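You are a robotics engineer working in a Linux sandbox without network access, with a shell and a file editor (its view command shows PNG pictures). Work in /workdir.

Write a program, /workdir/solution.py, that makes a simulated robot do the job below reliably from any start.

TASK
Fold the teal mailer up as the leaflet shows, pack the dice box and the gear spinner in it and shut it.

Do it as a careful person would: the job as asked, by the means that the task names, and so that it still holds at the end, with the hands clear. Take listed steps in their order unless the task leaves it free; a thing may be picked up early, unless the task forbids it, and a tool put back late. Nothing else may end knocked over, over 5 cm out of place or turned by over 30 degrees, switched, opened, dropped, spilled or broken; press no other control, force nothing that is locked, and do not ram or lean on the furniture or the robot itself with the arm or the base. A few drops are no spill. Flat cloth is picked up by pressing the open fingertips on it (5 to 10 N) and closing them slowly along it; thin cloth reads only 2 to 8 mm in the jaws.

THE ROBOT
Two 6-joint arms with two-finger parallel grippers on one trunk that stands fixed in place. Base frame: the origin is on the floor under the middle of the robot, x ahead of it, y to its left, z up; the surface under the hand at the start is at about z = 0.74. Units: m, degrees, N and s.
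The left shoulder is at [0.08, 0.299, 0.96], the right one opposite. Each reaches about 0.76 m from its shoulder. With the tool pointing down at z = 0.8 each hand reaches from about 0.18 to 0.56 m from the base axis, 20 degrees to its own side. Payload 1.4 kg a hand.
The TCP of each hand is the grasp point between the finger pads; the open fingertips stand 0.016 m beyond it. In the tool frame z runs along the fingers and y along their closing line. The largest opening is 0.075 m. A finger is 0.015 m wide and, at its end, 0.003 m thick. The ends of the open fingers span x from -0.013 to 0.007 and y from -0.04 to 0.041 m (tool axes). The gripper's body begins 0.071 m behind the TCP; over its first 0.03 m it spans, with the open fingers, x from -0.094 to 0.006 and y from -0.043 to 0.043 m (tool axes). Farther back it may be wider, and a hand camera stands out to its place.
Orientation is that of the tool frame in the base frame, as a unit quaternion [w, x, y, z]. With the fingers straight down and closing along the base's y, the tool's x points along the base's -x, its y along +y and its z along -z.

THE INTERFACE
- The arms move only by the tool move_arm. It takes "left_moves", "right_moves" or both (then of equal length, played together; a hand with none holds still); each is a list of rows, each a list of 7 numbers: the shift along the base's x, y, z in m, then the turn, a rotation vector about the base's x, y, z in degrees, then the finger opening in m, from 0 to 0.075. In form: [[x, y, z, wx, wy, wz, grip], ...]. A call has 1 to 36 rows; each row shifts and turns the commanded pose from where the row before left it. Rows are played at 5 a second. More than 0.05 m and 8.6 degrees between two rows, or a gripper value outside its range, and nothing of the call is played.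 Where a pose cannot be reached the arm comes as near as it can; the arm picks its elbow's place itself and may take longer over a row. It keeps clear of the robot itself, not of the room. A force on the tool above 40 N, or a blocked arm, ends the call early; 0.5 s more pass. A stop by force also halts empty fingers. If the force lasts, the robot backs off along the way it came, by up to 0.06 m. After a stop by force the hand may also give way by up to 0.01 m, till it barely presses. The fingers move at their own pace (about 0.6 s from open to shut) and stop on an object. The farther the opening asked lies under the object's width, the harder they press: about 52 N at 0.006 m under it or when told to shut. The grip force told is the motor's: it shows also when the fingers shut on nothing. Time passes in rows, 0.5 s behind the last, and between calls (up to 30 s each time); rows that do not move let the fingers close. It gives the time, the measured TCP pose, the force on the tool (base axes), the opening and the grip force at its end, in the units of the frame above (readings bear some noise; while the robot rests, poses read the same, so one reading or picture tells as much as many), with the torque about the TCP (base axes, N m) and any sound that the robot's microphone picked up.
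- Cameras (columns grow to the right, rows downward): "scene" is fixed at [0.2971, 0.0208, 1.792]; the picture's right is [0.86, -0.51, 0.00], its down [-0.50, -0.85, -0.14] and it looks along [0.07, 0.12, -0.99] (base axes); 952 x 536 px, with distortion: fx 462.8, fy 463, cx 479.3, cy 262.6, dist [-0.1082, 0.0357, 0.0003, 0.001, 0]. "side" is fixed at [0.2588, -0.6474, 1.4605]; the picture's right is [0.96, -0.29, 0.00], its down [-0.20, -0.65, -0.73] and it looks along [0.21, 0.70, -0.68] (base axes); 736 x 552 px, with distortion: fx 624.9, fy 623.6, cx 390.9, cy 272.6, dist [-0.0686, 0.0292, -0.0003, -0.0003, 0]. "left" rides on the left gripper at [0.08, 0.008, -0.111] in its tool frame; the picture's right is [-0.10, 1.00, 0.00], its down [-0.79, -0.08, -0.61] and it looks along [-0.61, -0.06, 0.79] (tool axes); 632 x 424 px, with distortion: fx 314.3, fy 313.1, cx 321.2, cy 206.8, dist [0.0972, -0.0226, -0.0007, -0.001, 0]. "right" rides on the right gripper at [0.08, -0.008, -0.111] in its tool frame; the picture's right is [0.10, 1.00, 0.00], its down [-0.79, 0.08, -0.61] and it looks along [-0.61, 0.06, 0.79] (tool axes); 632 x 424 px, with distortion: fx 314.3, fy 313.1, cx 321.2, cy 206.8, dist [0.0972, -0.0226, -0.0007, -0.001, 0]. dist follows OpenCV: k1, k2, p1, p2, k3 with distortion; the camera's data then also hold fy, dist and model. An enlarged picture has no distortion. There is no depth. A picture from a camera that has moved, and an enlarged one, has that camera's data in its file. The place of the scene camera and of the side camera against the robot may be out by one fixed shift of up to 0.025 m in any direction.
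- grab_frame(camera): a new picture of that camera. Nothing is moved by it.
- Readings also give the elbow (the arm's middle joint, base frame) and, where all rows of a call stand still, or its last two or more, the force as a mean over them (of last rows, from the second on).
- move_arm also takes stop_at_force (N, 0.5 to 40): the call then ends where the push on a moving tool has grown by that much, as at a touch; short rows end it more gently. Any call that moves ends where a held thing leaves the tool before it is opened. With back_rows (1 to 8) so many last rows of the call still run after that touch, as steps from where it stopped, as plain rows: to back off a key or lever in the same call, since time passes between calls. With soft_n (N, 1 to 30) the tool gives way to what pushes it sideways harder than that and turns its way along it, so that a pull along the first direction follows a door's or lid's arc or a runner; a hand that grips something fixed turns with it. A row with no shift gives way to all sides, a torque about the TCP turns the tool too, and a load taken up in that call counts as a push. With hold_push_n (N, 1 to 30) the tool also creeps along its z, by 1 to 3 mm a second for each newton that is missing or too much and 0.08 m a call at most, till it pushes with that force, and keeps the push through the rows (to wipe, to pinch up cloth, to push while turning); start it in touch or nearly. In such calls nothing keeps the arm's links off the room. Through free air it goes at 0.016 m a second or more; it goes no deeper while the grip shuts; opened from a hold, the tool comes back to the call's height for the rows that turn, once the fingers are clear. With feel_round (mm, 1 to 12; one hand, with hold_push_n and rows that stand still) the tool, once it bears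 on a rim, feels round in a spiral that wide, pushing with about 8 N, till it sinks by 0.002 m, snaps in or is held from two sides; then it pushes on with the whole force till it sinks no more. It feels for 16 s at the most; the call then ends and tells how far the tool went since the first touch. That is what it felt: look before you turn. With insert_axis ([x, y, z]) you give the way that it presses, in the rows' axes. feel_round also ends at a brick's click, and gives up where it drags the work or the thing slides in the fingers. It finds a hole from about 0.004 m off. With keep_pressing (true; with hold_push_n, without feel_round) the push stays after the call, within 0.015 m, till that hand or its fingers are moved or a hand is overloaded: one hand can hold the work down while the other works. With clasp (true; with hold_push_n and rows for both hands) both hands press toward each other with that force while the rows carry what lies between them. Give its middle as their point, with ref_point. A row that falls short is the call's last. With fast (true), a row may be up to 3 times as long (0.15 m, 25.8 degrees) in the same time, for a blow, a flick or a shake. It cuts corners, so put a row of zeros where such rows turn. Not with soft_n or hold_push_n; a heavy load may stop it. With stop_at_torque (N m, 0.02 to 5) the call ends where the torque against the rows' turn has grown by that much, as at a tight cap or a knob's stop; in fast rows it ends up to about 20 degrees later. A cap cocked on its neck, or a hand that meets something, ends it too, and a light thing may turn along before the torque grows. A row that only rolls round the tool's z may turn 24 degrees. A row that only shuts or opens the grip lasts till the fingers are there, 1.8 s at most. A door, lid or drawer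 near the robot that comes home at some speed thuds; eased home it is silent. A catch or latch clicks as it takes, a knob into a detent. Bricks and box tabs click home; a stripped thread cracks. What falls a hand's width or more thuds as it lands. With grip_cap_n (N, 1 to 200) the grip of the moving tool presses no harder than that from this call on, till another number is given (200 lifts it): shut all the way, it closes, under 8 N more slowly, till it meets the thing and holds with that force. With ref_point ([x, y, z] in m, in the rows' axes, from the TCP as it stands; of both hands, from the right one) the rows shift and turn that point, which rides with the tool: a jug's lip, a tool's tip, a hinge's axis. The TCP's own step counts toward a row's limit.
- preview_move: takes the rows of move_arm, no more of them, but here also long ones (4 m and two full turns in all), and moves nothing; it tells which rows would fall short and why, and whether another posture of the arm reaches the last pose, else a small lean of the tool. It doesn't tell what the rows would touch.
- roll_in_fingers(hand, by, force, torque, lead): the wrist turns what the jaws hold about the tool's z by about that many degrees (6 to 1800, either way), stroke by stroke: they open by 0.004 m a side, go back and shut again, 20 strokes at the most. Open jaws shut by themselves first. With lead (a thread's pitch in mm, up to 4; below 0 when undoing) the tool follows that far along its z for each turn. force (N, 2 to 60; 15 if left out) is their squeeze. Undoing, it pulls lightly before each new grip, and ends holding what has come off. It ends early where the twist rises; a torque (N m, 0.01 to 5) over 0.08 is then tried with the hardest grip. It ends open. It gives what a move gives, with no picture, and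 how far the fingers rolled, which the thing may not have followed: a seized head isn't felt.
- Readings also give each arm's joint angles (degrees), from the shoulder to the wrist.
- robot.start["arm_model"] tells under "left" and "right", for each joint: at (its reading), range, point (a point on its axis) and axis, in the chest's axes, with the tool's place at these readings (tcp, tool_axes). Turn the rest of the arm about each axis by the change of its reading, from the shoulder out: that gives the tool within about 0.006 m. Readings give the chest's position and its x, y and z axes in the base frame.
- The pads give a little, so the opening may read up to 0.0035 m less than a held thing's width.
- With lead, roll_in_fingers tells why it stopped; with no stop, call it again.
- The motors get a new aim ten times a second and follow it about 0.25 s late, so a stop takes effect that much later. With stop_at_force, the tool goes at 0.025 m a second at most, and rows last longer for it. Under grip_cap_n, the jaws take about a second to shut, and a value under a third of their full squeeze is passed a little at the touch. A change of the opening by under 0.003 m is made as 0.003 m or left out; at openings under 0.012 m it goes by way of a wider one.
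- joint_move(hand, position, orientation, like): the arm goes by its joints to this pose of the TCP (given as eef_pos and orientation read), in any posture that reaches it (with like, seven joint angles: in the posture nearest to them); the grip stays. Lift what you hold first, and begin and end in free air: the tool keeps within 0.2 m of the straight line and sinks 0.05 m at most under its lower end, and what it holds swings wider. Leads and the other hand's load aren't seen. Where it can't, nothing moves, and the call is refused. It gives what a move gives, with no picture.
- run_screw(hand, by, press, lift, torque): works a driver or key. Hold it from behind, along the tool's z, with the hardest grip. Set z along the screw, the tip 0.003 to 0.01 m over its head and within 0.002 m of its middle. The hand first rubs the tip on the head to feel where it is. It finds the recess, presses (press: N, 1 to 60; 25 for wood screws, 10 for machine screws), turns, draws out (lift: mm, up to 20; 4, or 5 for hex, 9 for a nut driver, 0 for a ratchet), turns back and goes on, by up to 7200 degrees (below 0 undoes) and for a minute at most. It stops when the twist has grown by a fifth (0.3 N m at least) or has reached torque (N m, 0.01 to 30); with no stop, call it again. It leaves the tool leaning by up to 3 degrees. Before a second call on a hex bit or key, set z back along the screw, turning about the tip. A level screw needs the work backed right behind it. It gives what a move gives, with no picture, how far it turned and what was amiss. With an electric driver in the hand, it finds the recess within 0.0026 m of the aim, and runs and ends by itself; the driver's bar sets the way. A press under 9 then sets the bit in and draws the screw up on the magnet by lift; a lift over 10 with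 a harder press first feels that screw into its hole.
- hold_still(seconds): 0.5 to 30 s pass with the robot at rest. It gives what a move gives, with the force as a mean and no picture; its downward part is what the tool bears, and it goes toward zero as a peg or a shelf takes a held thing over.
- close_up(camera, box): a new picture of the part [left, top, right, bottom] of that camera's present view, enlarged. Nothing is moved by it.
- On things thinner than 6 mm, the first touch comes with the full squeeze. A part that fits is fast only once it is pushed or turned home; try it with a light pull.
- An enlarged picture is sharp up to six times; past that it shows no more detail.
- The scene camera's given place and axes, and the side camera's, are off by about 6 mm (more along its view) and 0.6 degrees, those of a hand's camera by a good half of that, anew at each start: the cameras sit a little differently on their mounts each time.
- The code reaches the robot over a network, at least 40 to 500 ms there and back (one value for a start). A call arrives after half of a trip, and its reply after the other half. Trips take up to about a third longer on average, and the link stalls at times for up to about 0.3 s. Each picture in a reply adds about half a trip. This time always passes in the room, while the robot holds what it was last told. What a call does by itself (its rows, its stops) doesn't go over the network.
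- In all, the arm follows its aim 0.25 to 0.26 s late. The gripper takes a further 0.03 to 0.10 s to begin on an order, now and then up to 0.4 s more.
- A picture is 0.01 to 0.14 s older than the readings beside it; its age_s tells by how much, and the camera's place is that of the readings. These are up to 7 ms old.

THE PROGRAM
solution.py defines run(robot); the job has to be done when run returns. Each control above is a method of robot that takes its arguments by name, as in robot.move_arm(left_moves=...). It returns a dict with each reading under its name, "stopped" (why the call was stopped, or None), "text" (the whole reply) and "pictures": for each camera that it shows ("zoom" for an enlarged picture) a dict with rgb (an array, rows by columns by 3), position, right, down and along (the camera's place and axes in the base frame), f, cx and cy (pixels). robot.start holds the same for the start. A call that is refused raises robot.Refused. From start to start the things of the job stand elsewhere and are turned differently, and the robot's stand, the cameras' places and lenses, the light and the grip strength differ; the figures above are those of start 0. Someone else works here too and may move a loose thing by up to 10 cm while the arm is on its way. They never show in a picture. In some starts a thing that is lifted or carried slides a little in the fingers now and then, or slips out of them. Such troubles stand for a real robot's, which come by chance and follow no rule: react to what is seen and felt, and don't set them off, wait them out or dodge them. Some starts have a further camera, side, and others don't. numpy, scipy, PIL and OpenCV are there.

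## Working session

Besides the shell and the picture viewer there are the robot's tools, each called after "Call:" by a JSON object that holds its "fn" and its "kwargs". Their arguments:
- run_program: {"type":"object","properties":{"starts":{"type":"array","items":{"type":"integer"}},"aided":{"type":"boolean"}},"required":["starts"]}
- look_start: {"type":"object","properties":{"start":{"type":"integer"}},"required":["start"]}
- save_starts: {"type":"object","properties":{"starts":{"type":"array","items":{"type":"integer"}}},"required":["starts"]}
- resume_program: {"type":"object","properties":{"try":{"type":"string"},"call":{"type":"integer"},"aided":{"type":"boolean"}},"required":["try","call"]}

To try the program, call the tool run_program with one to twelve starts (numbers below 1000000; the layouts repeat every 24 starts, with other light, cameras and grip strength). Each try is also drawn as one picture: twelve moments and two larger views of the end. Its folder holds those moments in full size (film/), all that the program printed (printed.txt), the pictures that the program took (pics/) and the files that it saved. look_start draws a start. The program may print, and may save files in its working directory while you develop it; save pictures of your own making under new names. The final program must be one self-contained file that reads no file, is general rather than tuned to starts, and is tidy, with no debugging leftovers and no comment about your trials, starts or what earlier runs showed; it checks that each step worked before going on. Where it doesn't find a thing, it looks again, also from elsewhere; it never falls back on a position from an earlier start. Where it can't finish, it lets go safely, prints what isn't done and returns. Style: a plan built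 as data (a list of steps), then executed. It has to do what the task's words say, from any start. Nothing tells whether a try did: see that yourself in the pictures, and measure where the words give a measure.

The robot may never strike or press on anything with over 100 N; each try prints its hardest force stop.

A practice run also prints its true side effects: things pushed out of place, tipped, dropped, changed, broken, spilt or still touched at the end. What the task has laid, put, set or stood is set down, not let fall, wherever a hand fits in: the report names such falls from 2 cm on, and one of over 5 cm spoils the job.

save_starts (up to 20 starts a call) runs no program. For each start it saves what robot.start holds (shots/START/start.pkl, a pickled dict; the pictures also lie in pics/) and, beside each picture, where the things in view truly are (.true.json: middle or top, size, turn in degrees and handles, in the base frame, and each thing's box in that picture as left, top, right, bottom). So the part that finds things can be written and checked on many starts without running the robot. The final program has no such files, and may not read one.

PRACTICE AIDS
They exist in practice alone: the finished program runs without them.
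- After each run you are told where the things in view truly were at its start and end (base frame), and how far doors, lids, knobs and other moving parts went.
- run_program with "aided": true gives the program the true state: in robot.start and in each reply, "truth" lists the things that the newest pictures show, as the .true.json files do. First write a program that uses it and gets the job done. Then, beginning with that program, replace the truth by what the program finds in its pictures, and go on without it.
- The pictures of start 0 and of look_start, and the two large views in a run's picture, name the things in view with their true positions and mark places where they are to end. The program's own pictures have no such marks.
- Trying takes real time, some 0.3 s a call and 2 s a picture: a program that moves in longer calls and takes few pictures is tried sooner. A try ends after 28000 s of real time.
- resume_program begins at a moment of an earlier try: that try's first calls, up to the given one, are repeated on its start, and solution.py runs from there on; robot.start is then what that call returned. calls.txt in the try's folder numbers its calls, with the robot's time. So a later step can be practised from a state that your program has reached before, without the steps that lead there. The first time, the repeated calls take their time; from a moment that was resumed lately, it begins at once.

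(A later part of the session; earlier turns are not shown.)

View /workdir/tmp/b.png

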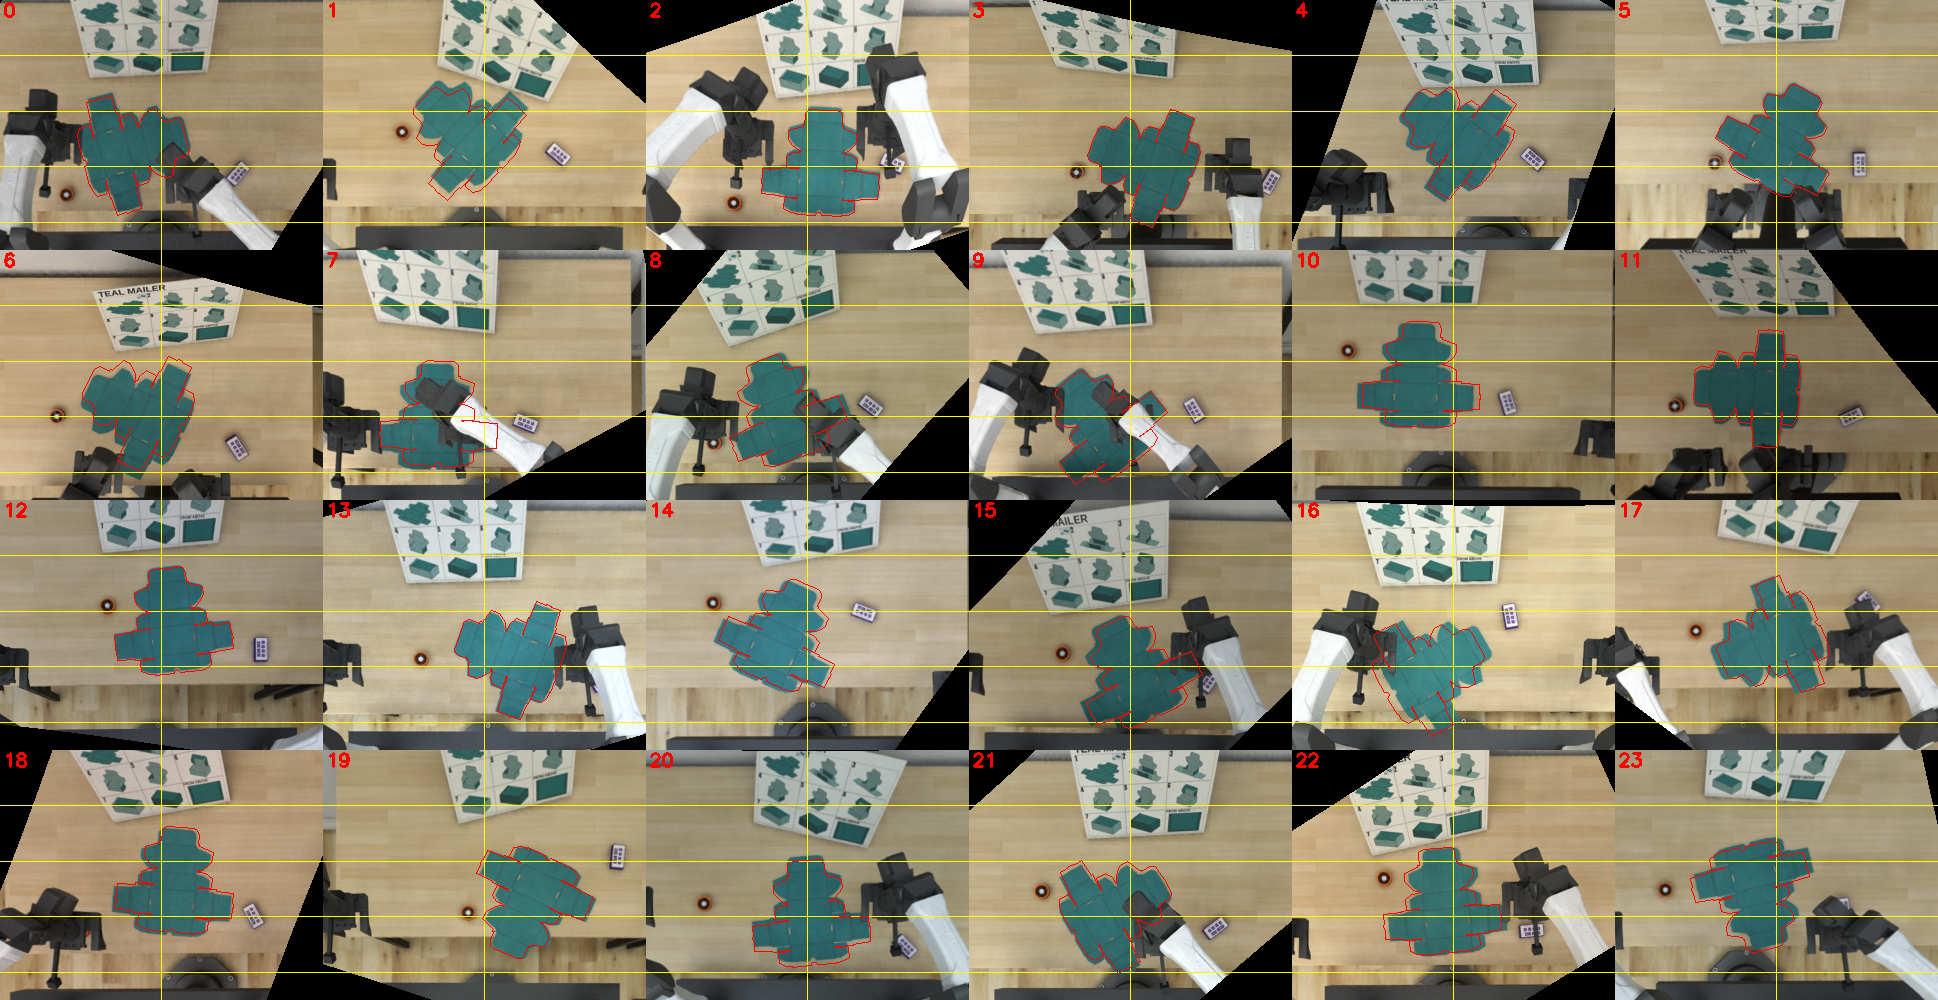

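```bash
cd /workdir && cat dev/core.py
```

```text
import cv2
import numpy as np
from scipy.spatial.transform import Rotation

MM = 0.001
TABLE = 0.74
SIDES = ("left", "right")
JOINTS = [0, 1, 3, 4, 5, 6]


def turn(vector):
    """Rotation matrix of a rotation vector in degrees."""
    return Rotation.from_rotvec(np.radians(np.asarray(vector, float))).as_matrix()


def turn_of(matrix):
    """Rotation vector in degrees of a rotation matrix."""
    return np.degrees(Rotation.from_matrix(matrix).as_rotvec())


def frame(rotation=None, place=(0, 0, 0)):
    T = np.eye(4)
    if rotation is not None:
        T[:3, :3] = rotation
    T[:3, 3] = place
    return T


def inverse(T):
    return frame(T[:3, :3].T, -T[:3, :3].T @ T[:3, 3])


def apply(T, points):
    return np.asarray(points, float) @ T[:3, :3].T + T[:3, 3]


def orthonormal(matrix):
    u, _, v = np.linalg.svd(matrix)
    return u @ v


def blend(A, B, t):
    return frame(turn(t * turn_of(B[:3, :3] @ A[:3, :3].T)) @ A[:3, :3], A[:3, 3] + t * (B[:3, 3] - A[:3, 3]))


def gap(A, B):
    """Shift (m) and turn (rad) that take pose B to pose A."""
    return np.r_[A[:3, 3] - B[:3, 3], np.radians(turn_of(A[:3, :3] @ B[:3, :3].T))]


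def nudged(T, step):
    return frame(turn(np.degrees(step[3:])) @ T[:3, :3], T[:3, 3] + step[:3])


# ---------------------------------------------------------------- cameras

class View:
    """A picture with its lens and the camera's pose."""

    def __init__(self, picture):
        self.rgb = picture["rgb"]
        self.f = np.array([picture["f"], picture.get("fy", picture["f"])], float)
        self.c = np.array([picture["cx"], picture["cy"]], float)
        self.dist = np.array(picture.get("dist", np.zeros(5)), float)
        self.pose = frame(orthonormal(np.c_[picture["right"], picture["down"], picture["along"]]), picture["position"])
        self.smooth = cv2.GaussianBlur(self.rgb.astype("f4"), (0, 0), 0.7)

    def project(self, points, pose=None):
        pose = self.pose if pose is None else pose
        d = (np.asarray(points, float) - pose[:3, 3]) @ pose[:3, :3]
        z = np.maximum(d[..., 2], 1e-3)
        x, y = d[..., 0] / z, d[..., 1] / z
        k1, k2, p1, p2, k3 = self.dist
        r2 = np.minimum(x * x + y * y, 3.0)
        k = 1 + r2 * (k1 + r2 * (k2 + r2 * k3))
        return np.stack([x * k + 2 * p1 * x * y + p2 * (r2 + 2 * x * x),
                         y * k + p1 * (r2 + 2 * y * y) + 2 * p2 * x * y], -1) * self.f + self.c

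    def on_level(self, pixels, z):
        """The points at height z that these pixels show."""
        K = np.array([[self.f[0], 0, self.c[0]], [0, self.f[1], self.c[1]], [0, 0, 1]])
        xy = cv2.undistortPoints(np.asarray(pixels, float).reshape(-1, 1, 2), K, self.dist).reshape(-1, 2)
        rays = np.c_[xy, np.ones(len(xy))] @ self.pose[:3, :3].T
        return self.pose[:3, 3] + rays * ((z - self.pose[2, 3]) / rays[:, 2:])

    def sample(self, pixels, image=None):
        pixels = np.clip(pixels, -1e4, 1e4).astype("f4")
        return cv2.remap(self.smooth if image is None else image, pixels[..., 0], pixels[..., 1],
                         cv2.INTER_LINEAR, borderValue=(np.nan,) * 3)


def tealness(rgb):
    return (rgb[..., 1] + rgb[..., 2]) / 2 - rgb[..., 0]


def edge_normals(view, points, along, outward, pose=None):
    """Pixels of edge points and the edges' outward unit normals in the picture."""
    uv = view.project(points, pose)
    t = view.project(points + along * MM, pose) - uv
    n = np.c_[-t[:, 1], t[:, 0]] / (np.linalg.norm(t, axis=1)[:, None] + 1e-9)
    side = ((view.project(points + outward * MM, pose) - uv) * n).sum(1)
    return uv, n * np.where(side < 0, -1, 1)[:, None]


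def peak(score):
    """Index of each row's maximum, to a fraction, and its height."""
    i = np.arange(len(score))
    k = np.clip(score.argmax(1), 1, score.shape[1] - 2)
    a, b, c = score[i, k - 1], score[i, k], score[i, k + 1]
    part = np.where((a > 0) & (c > 0), 0.5 * (a - c) / np.minimum(a - 2 * b + c, -1e-6), 0)
    return k + np.clip(part, -1, 1), b


def pose_jacobian(view, points, normals, centre, pose=None):
    """Pixels that the points move along their normals for a shift and a turn about centre."""
    uv = view.project(points, pose)
    moves = [np.broadcast_to(e, points.shape) for e in np.eye(3)] + [np.cross(e, points - centre) for e in np.eye(3)]
    return np.stack([((view.project(points + 1e-4 * m, pose) - uv) * normals).sum(1) * 1e4 for m in moves], 1)


FINGER_EDGES = [  # from, to (x, y beyond the pad, z in mm), number of points, outward direction
    ((5.06, 3.93, 13), (4.85, 7.29, -5), 8, (0, 1, 0)),
    ((4.99, 9.14, -13), (4.82, 19.8, -38), 10, (0, 1, 0)),
    ((1.98, 0.45, 16.17), (-5.02, 0.48, 16.14), 3, (0, -1, 0)),
    ((-10.32, 0.57, 11.98), (-21.47, 0.76, 0), 6, (0, -1, 0)),
    ((-25.09, 1.08, -4.02), (-43.5, 2.38, -24.03), 8, (0, -1, 0)),
    ((5.1, 1.0, 16.02), (5.1, 1.8, 16.02), 3, (1, 0, 1)),
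]


def fit_mount(views, mount):
    """The hand camera's pose in the tool frame, from the outline of the wide open fingers."""
    points, along, outward = [], [], []
    for sign in (1, -1):
        for a, b, n, out in FINGER_EDGES:
            flip = np.array([1, sign, 1])
            points += list((np.linspace(a, b, n) + [0, 37.5, 0]) * flip * MM)
            along += [np.subtract(b, a) * flip / np.linalg.norm(np.subtract(b, a))] * n
            outward += [np.multiply(out, flip)] * n
    points, along, outward = np.array(points), np.array(along), np.array(outward, float)
    view = views[0]
    light = np.max([v.smooth.mean(2) for v in views], 0)
    prior = np.diag(1 / np.r_[[3 * MM] * 3, [np.radians(0.3)] * 3] ** 2)
    tool = frame(None, mount[:3, 3])
    start = tool
    for reach in (22, 18, 14, 10, 8, 6, 4, 3, 3, 3):
        camera = frame(mount[:3, :3])
        local = apply(frame(tool[:3, :3], tool[:3, 3] - 2 * start[:3, 3]), np.zeros(3))
        here = (points - start[:3, 3]) @ tool[:3, :3].T + local + start[:3, 3]
        uv, n = edge_normals(view, here, along, outward, camera)
        steps = np.arange(-reach - 1, reach + 1.01, 0.5)
        profile = view.sample(uv[:, None] + steps[None, :, None] * n[:, None], light)
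        k, height = peak(np.nan_to_num(profile[:, 4:] - profile[:, :-4]))
        miss = -reach + 0.5 * k
        J = pose_jacobian(view, here, n, local + start[:3, 3], camera)
        step = np.zeros(6)
        for _ in range(5):
            w = (height > 8) / (1 + ((miss - J @ step) / (reach / 6)) ** 2) / (reach / 8) ** 2
            step = np.linalg.solve(J.T @ (J * w[:, None]) + prior, J.T @ (w * miss) - prior @ gap(tool, start))
        tool = nudged(tool, step)
    seen = frame(tool[:3, :3], tool[:3, 3] - start[:3, 3] - tool[:3, :3] @ start[:3, 3])
    return inverse(seen) @ frame(mount[:3, :3]), float(np.median(np.abs(miss)))


# ---------------------------------------------------------------- the flat blank

HALF_OUTLINE = [
    (0, 266.2), (45.1, 266.2), (53.4, 264.6), (60.8, 259.8), (65.6, 252.4), (67.3, 244), (67.3, 212), (72.7, 212),
    (72.7, 205.1), (123.5, 186.7), (123.5, 157.3), (115.7, 145.2), (106.2, 133.5), (97.6, 125.5), (88.9, 120), (82, 117),
    (72.8, 115.3), (72.6, 112.7), (80.4, 112.5), (80.4, 110.1), (102.3, 108.7), (126.9, 94.5), (126.9, 58.8),
    (122.9, 54.8), (80.6, 54.8), (80.6, 51.9), (83.8, 51.4), (89.7, 52.9), (144.9, 52.9), (145.3, 48.6), (209.6, 45.6),
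    (209.6, 10.1), (212.5, 8.1), (212.5, -8.1), (209.6, -10.1), (209.6, -45.6), (145.3, -48.6), (144.9, -52.9),
    (89.7, -52.9), (83.8, -51.4), (80.6, -51.9), (80.6, -54.8), (122.9, -54.8), (126.9, -58.8), (126.9, -94.5),
    (102.3, -108.7), (80.4, -110.1), (80.4, -112.2), (11.3, -112.2), (9.8, -107.1), (5.4, -102.6), (0, -101.2)]
OUTLINE = np.array(HALF_OUTLINE + [(-x, y) for x, y in HALF_OUTLINE[-2:0:-1]]) * MM
CARD = 2.7 * MM


def outline_points():
    points, along = [], []
    for a, b in zip(OUTLINE, np.roll(OUTLINE, -1, 0)):
        length = np.linalg.norm(b - a)
        t = (b - a) / length
        for s in np.linspace(2 * MM, length - 2 * MM, int(length / (4 * MM))):
            x, y = np.abs(a + t * s) / MM
            if not (78 < x < 129 and 50 < y < 56) and x < 210:
                points.append([*(a + t * s), CARD])
                along.append([*t, 0])
    along = np.array(along)
    return np.array(points), along, np.cross([0, 0, 1], along)


RIM = outline_points()


def fit_blank(view, pose, reaches=(30, 20, 12, 8, 5, 3, 3), level=False):
    """Fit the flat blank's pose to its outline: pose, number of edge points, their miss in pixels."""
    teal = tealness(view.smooth)
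    share = teal / (view.smooth.mean(2) + 10)
    stiff = np.array([1e4, 1e4, 1e14, 1e14, 1e14, 1e3] if level else [1e4] * 3 + [1e3] * 3)
    for reach in reaches:
        points = apply(pose, RIM[0])
        uv, n = edge_normals(view, points, RIM[1] @ pose[:3, :3].T, RIM[2] @ pose[:3, :3].T)
        steps = np.arange(-reach - 3, reach + 3.01, 0.5)
        line = uv[:, None] + steps[None, :, None] * n[:, None]
        value, part = view.sample(line, teal), view.sample(line, share)
        fall = np.where((part[:, :-12] > 0.25) & (part[:, 12:] < -0.03), value[:, 4:-8] - value[:, 8:-4], -1)
        k, height = peak(np.nan_to_num(fall, nan=-1))
        good = (height > 5) & ((points - view.pose[:3, 3]) @ view.pose[:3, 2] > 0.03)
        sight = view.pose[:3, 3] - points
        facing = (sight * (RIM[2] @ pose[:3, :3].T)).sum(1) / np.linalg.norm(sight, axis=1)
        miss = -reach + 0.5 * k - 0.57 * np.maximum(facing, 0)
        J = pose_jacobian(view, points, n, pose[:3, 3])
        step = np.zeros(6)
        for _ in range(5):
            w = good / (1 + ((miss - J @ step) / max(0.5, reach / 6)) ** 2)
            step = np.linalg.solve(J.T @ (J * w[:, None]) + np.diag(stiff), J.T @ (w * miss))
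        pose = nudged(pose, step)
    left = np.abs(miss - J @ step)[good]
    return pose, int((left < 1).sum()), float(np.median(left)) if len(left) else 9.0


# ---------------------------------------------------------------- the arms

class Arm:
    """Kinematics of one arm, with what has been learnt about the errors of its readings."""

    STIFFNESS = np.array([80, 80, 80, 10, 10, 10.0])
    MASSES = (1.47, 0.98, 0.47, 0.4, 0.6)
    ERROR_MEAN = np.r_[np.zeros(6), [0.05] * 6, [0.15] * 6, -0.14, [-0.04] * 5]
    ERROR_SPREAD = np.r_[0.7, 0.7, 0.7, 2, 2, 2, 0.01, 0.08, 0.15, 0.3, 0.6, 0.6, [0.1] * 6, [0.04] * 6]
    TOOL_SPREAD = np.r_[[1.5 * MM] * 3, [np.radians(0.2)] * 3]

    def __init__(self, start, side):
        model = start["arm_model"][side]
        chest = frame(orthonormal(np.array(start["chest axes"]).T), start["chest position"])
        self.side = side
        self.q0 = np.radians(np.array(model["at"])[JOINTS])
        self.limits = np.radians(np.array(model["range"])[JOINTS])
        self.axes = np.array(model["axis"])[JOINTS] @ chest[:3, :3].T
        self.axes /= np.linalg.norm(self.axes, axis=1)[:, None]
        self.points = apply(chest, np.array(model["point"])[JOINTS])
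        self.home = chest @ frame(orthonormal(np.array(model["tool_axes"]).T), model["tcp"])
        self.cross = [np.cross(np.eye(3), a) for a in self.axes]
        self.errors = self.ERROR_MEAN.copy()
        self.tool = np.zeros(6)
        self.heading = np.zeros(6)
        self.lead = np.radians(np.outer([-1, 1], [0.17, 0.6, 0.4, 0.2, 0.35, 0.25]))
        self.q = self.q0.copy()
        self.read(start)
        self.mount = inverse(self.reading) @ View(start["pictures"][side]).pose
        self.aim = self.reading
        self.goal = self.q.copy()
        self.push = np.zeros(6)
        self.load = np.zeros(6)
        self.grip = min(start[side + "_width"], 0.075)

    def chain(self, q):
        """Tool pose, joint axes and points on them."""
        R, t = np.eye(3), np.zeros(3)
        axes, points = np.empty((6, 3)), np.empty((6, 3))
        for i, (d, K) in enumerate(zip(q - self.q0, self.cross)):
            axes[i], points[i] = R @ self.axes[i], R @ self.points[i] + t
            R = R @ (np.eye(3) + np.sin(d) * K + (1 - np.cos(d)) * K @ K)
            t = points[i] - R @ self.points[i]
        return frame(R, t) @ self.home, axes, points

    def jacobian(self, q):
        T, axes, points = self.chain(q)
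        return T, np.vstack([np.cross(axes, T[:3, 3] - points).T, axes.T])

    def features(self, q, heading):
        """What each joint's error depends on: nothing, the weight's torque, its sign, the last motion."""
        T, axes, p = self.chain(q)
        centres = np.array([(p[1] + p[2]) / 2, (p[2] + p[3]) / 2, p[4], p[5], apply(T, [-0.043, 0, -0.08])])
        torque = np.zeros(6)
        for j in range(1, 6):
            arm = (np.array(self.MASSES[j - 1:])[:, None] * (centres[j - 1:] - p[j])).sum(0)
            torque[j] = 9.81 * (axes[j, 1] * arm[0] - axes[j, 0] * arm[1])
        return np.array([np.ones(6), torque, np.tanh(torque / 0.1), heading])

    def joint_error(self, q, heading):
        return np.radians((self.features(q, heading) * self.errors.reshape(4, 6)).sum(0))

    def true_pose(self, q, heading):
        return self.chain(q + self.joint_error(q, heading))[0] @ nudged(np.eye(4), self.tool)

    def solve(self, T, q, steps=40):
        """Joint angles near q that put the bare chain at T, and what is left over in m."""
        weight = np.array([1, 1, 1, 0.2, 0.2, 0.2])
        for _ in range(steps):
            now, J = self.jacobian(q)
            e, J = gap(T, now) * weight, J * weight[:, None]
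            if np.abs(e).max() < 2e-5:
                break
            d = np.linalg.solve(J.T @ J + 1e-4 * np.eye(6), J.T @ e)
            q = np.clip(q + d * min(1, 0.4 / (np.abs(d).max() + 1e-12)), self.limits[:, 0], self.limits[:, 1])
        return q, float(np.linalg.norm(e))

    def joints_for(self, T, q, heading):
        """The joint readings at which the tool truly is at T."""
        error = self.joint_error(q, heading)
        q, left = self.solve(T @ inverse(nudged(np.eye(4), self.tool)), q + error)
        return q - self.joint_error(q - error, heading), left

    def strain(self, q, load):
        """How far the joints have to be led for the tool to exert this force and torque."""
        return self.jacobian(q)[1].T @ load / self.STIFFNESS

    def read(self, reply):
        w, x, y, z = reply[self.side + "_orientation"]
        self.reading = frame(Rotation.from_quat([x, y, z, w]).as_matrix(), reply[self.side + "_eef_pos"])
        q = np.radians(np.array(reply[self.side + "_joint angles"])[JOINTS])
        self.heading = np.clip(self.heading + np.degrees(q - self.q) / 0.15, -1, 1)
        self.q = q
        self.force = np.array(reply[self.side + "_force"])
        self.width = reply[self.side + "_width"]

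    @property
    def pose(self):
        return self.true_pose(self.q, self.heading)


def calibrate(arms, sightings, mailers):
    """Fit both arms' errors and the mailer's poses to (side, joints, heading, mailer index, tool pose on the mailer)."""
    size = 30
    n = 2 * size + 3 * len(mailers)
    spread = np.r_[np.tile(np.r_[Arm.ERROR_SPREAD, Arm.TOOL_SPREAD], 2), [0.1, 0.1, 0.3] * len(mailers)]
    noise = np.r_[[0.7 * MM] * 3, [np.radians(0.13)] * 3]
    for _ in range(4):
        now = np.r_[np.concatenate([np.r_[arms[s].errors - Arm.ERROR_MEAN, arms[s].tool] for s in SIDES]), np.zeros(n - 2 * size)]
        H, g, misses = np.diag(1 / spread ** 2), -now / spread ** 2, []
        for side, q, heading, index, seen in sightings:
            arm, at = arms[side], size * SIDES.index(side)
            T, M = arm.true_pose(q, heading), mailers[index]
            joint = arm.jacobian(q + arm.joint_error(q, heading))[1]
            J = np.zeros((6, n))
            J[:, at:at + 24] = np.hstack([joint * np.radians(f) for f in arm.features(q, heading)])
            J[:3, at + 24:at + 27] = J[3:, at + 27:at + 30] = T[:3, :3]
            k = 2 * size + 3 * index
            J[0, k] = J[1, k + 1] = J[5, k + 2] = -1
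            J[:3, k + 2] = -np.cross([0, 0, 1], T[:3, 3] - M[:3, 3])
            miss = gap(M @ seen, T)
            w = 1 / noise ** 2 / (1 + np.mean((miss / noise) ** 2) / 9) ** 0.5
            H += J.T @ (J * w[:, None])
            g += J.T @ (w * miss)
            misses.append(miss)
        step = np.linalg.solve(H, g)
        for i, side in enumerate(SIDES):
            arms[side].errors += step[size * i:size * i + 24]
            arms[side].tool += step[size * i + 24:size * i + 30]
        for i, (x, y, a) in enumerate(step[2 * size:].reshape(-1, 3)):
            mailers[i] = nudged(mailers[i], np.array([x, y, 0, 0, 0, a]))
    return np.array(misses)


class Way:
    """A waypoint: the tool's pose (None: stay), the opening, and a force to exert at a point of the tool."""

    def __init__(self, pose=None, grip=None, force=(0, 0, 0), point=(0, 0, 0.016), rows=1):
        self.pose, self.grip, self.rows = pose, grip, rows
        self.force, self.point = np.array(force, float), np.array(point, float)


class Rig:
    """Both arms, moved by true tool poses."""

    def __init__(self, robot):
        self.robot = robot
        self.arms = {side: Arm(robot.start, side) for side in SIDES}
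        self.reply = robot.start

    def call(self, name, **arguments):
        self.reply = getattr(self.robot, name)(**arguments)
        if "left_eef_pos" in self.reply:
            for arm in self.arms.values():
                arm.read(self.reply)
        return self.reply

    def look(self, camera):
        view = View(self.call("grab_frame", camera=camera)["pictures"][camera])
        if camera in SIDES:
            view.pose = self.arms[camera].pose @ self.arms[camera].mount
        return view

    def rows(self, arm, poses, grips, loads):
        """Rows through true poses; each joint is led by what its friction takes."""
        rows, q, heading = [], arm.goal, arm.heading
        for T, grip, arm.load in zip(poses, grips, loads):
            new, left = arm.joints_for(T, q, heading)
            if left > 0.003:
                raise OutOfReach(f"the {arm.side} hand cannot reach {T[:3, 3].round(3)}")
            heading = np.clip(heading + np.degrees(new - q) / 0.15, -1, 1)
            arm.push = np.clip(arm.push + 8 * (new - q), arm.lead[0], arm.lead[1])
            q = new
            rows += self.rows_to(arm, q + arm.push + arm.strain(q, arm.load), grip)
        arm.goal = q
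        return rows

    def rows_to(self, arm, q, grip):
        aim = arm.chain(np.clip(q, arm.limits[:, 0], arm.limits[:, 1]))[0]
        step = gap(aim, arm.aim)
        arm.aim, arm.grip = aim, grip
        n = int(max(np.linalg.norm(step[:3]) / 0.049, np.degrees(np.linalg.norm(step[3:])) / 8.5)) + 1
        return [[float(v) for v in (*step[:3] / n, *np.degrees(step[3:]) / n, grip)]] * n

    def play(self, rows, **options):
        n = max(len(r) for r in rows.values())
        rows = {s: r + [[0.0] * 6 + [self.arms[s].grip]] * (n - len(r)) for s, r in rows.items()}
        for i in range(0, n, 36):
            reply = self.call("move_arm", **{s + "_moves": r[i:i + 36] for s, r in rows.items()}, **options)
            if reply["stopped"] or "out of reach" in reply["text"]:
                for side in rows:
                    arm = self.arms[side]
                    arm.aim, arm.goal, arm.push, arm.load = arm.reading, arm.q.copy(), np.zeros(6), np.zeros(6)
                return False
        return True

    def move(self, paths, speed=0.15, **options):
        """paths: for each hand a list of ways; the hands pass their waypoints together."""
        arms = {s: self.arms[s] for s in paths}
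        last = {s: (a.true_pose(a.goal, a.heading), a.grip, a.load) for s, a in arms.items()}
        poses, grips, loads = ({s: [] for s in paths} for _ in range(3))
        for i in range(max(len(p) for p in paths.values())):
            ends, pivots, n = {}, {}, 1
            for s, path in paths.items():
                way = path[min(i, len(path) - 1)]
                T = last[s][0] if way.pose is None else way.pose
                load = np.r_[way.force, np.cross(T[:3, :3] @ way.point, way.force)]
                ends[s], pivots[s] = (T, last[s][1] if way.grip is None else way.grip, load), frame(None, way.point)
                step = gap(T @ pivots[s], last[s][0] @ pivots[s])
                length, angle = np.linalg.norm(step[:3]), np.linalg.norm(step[3:])
                n = max(n, way.rows, int(max(length, 0.12 * angle) / (speed / 5) + 0.999), int(np.degrees(angle) / 7.5) + 1)
            for s, pivot in pivots.items():
                poses[s] += [blend(last[s][0] @ pivot, ends[s][0] @ pivot, k / n) @ inverse(pivot) for k in range(1, n + 1)]
                grips[s] += [ends[s][1]] * n
                loads[s] += list(np.linspace(last[s][2], ends[s][2], n + 1)[1:])
            last = ends
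        return self.play({s: self.rows(arms[s], poses[s], grips[s], loads[s]) for s in paths}, **options)

    def settle(self, sides, within=1.0 * MM, tries=3):
        """In free air: bring the hands to their goals against the joints' friction."""
        for _ in range(tries):
            rows = {}
            for side in sides:
                arm = self.arms[side]
                miss = arm.goal - arm.q
                J = arm.jacobian(arm.q)[1]
                if np.linalg.norm(J[:3] @ miss) < within and np.abs(miss).max() < np.radians(0.6):
                    continue
                held = arm.push + miss
                width = arm.lead[1] - arm.lead[0]
                for j in range(6):
                    way = int(arm.heading[j] > 0)
                    if abs(arm.heading[j]) > 0.99 and abs(arm.push[j] - arm.lead[way, j]) < 1e-4:
                        arm.lead[way, j] = held[j]
                        arm.lead[1 - way, j] = held[j] + (width[j] if way == 0 else -width[j])
                    if abs(miss[j]) > np.radians(0.08):
                        arm.push[j] = arm.lead[int(miss[j] > 0), j]
                rows[side] = self.rows_to(arm, arm.goal + arm.push, arm.grip)
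            if not rows:
                return
            self.play(rows)


class OutOfReach(Exception):
    pass
```

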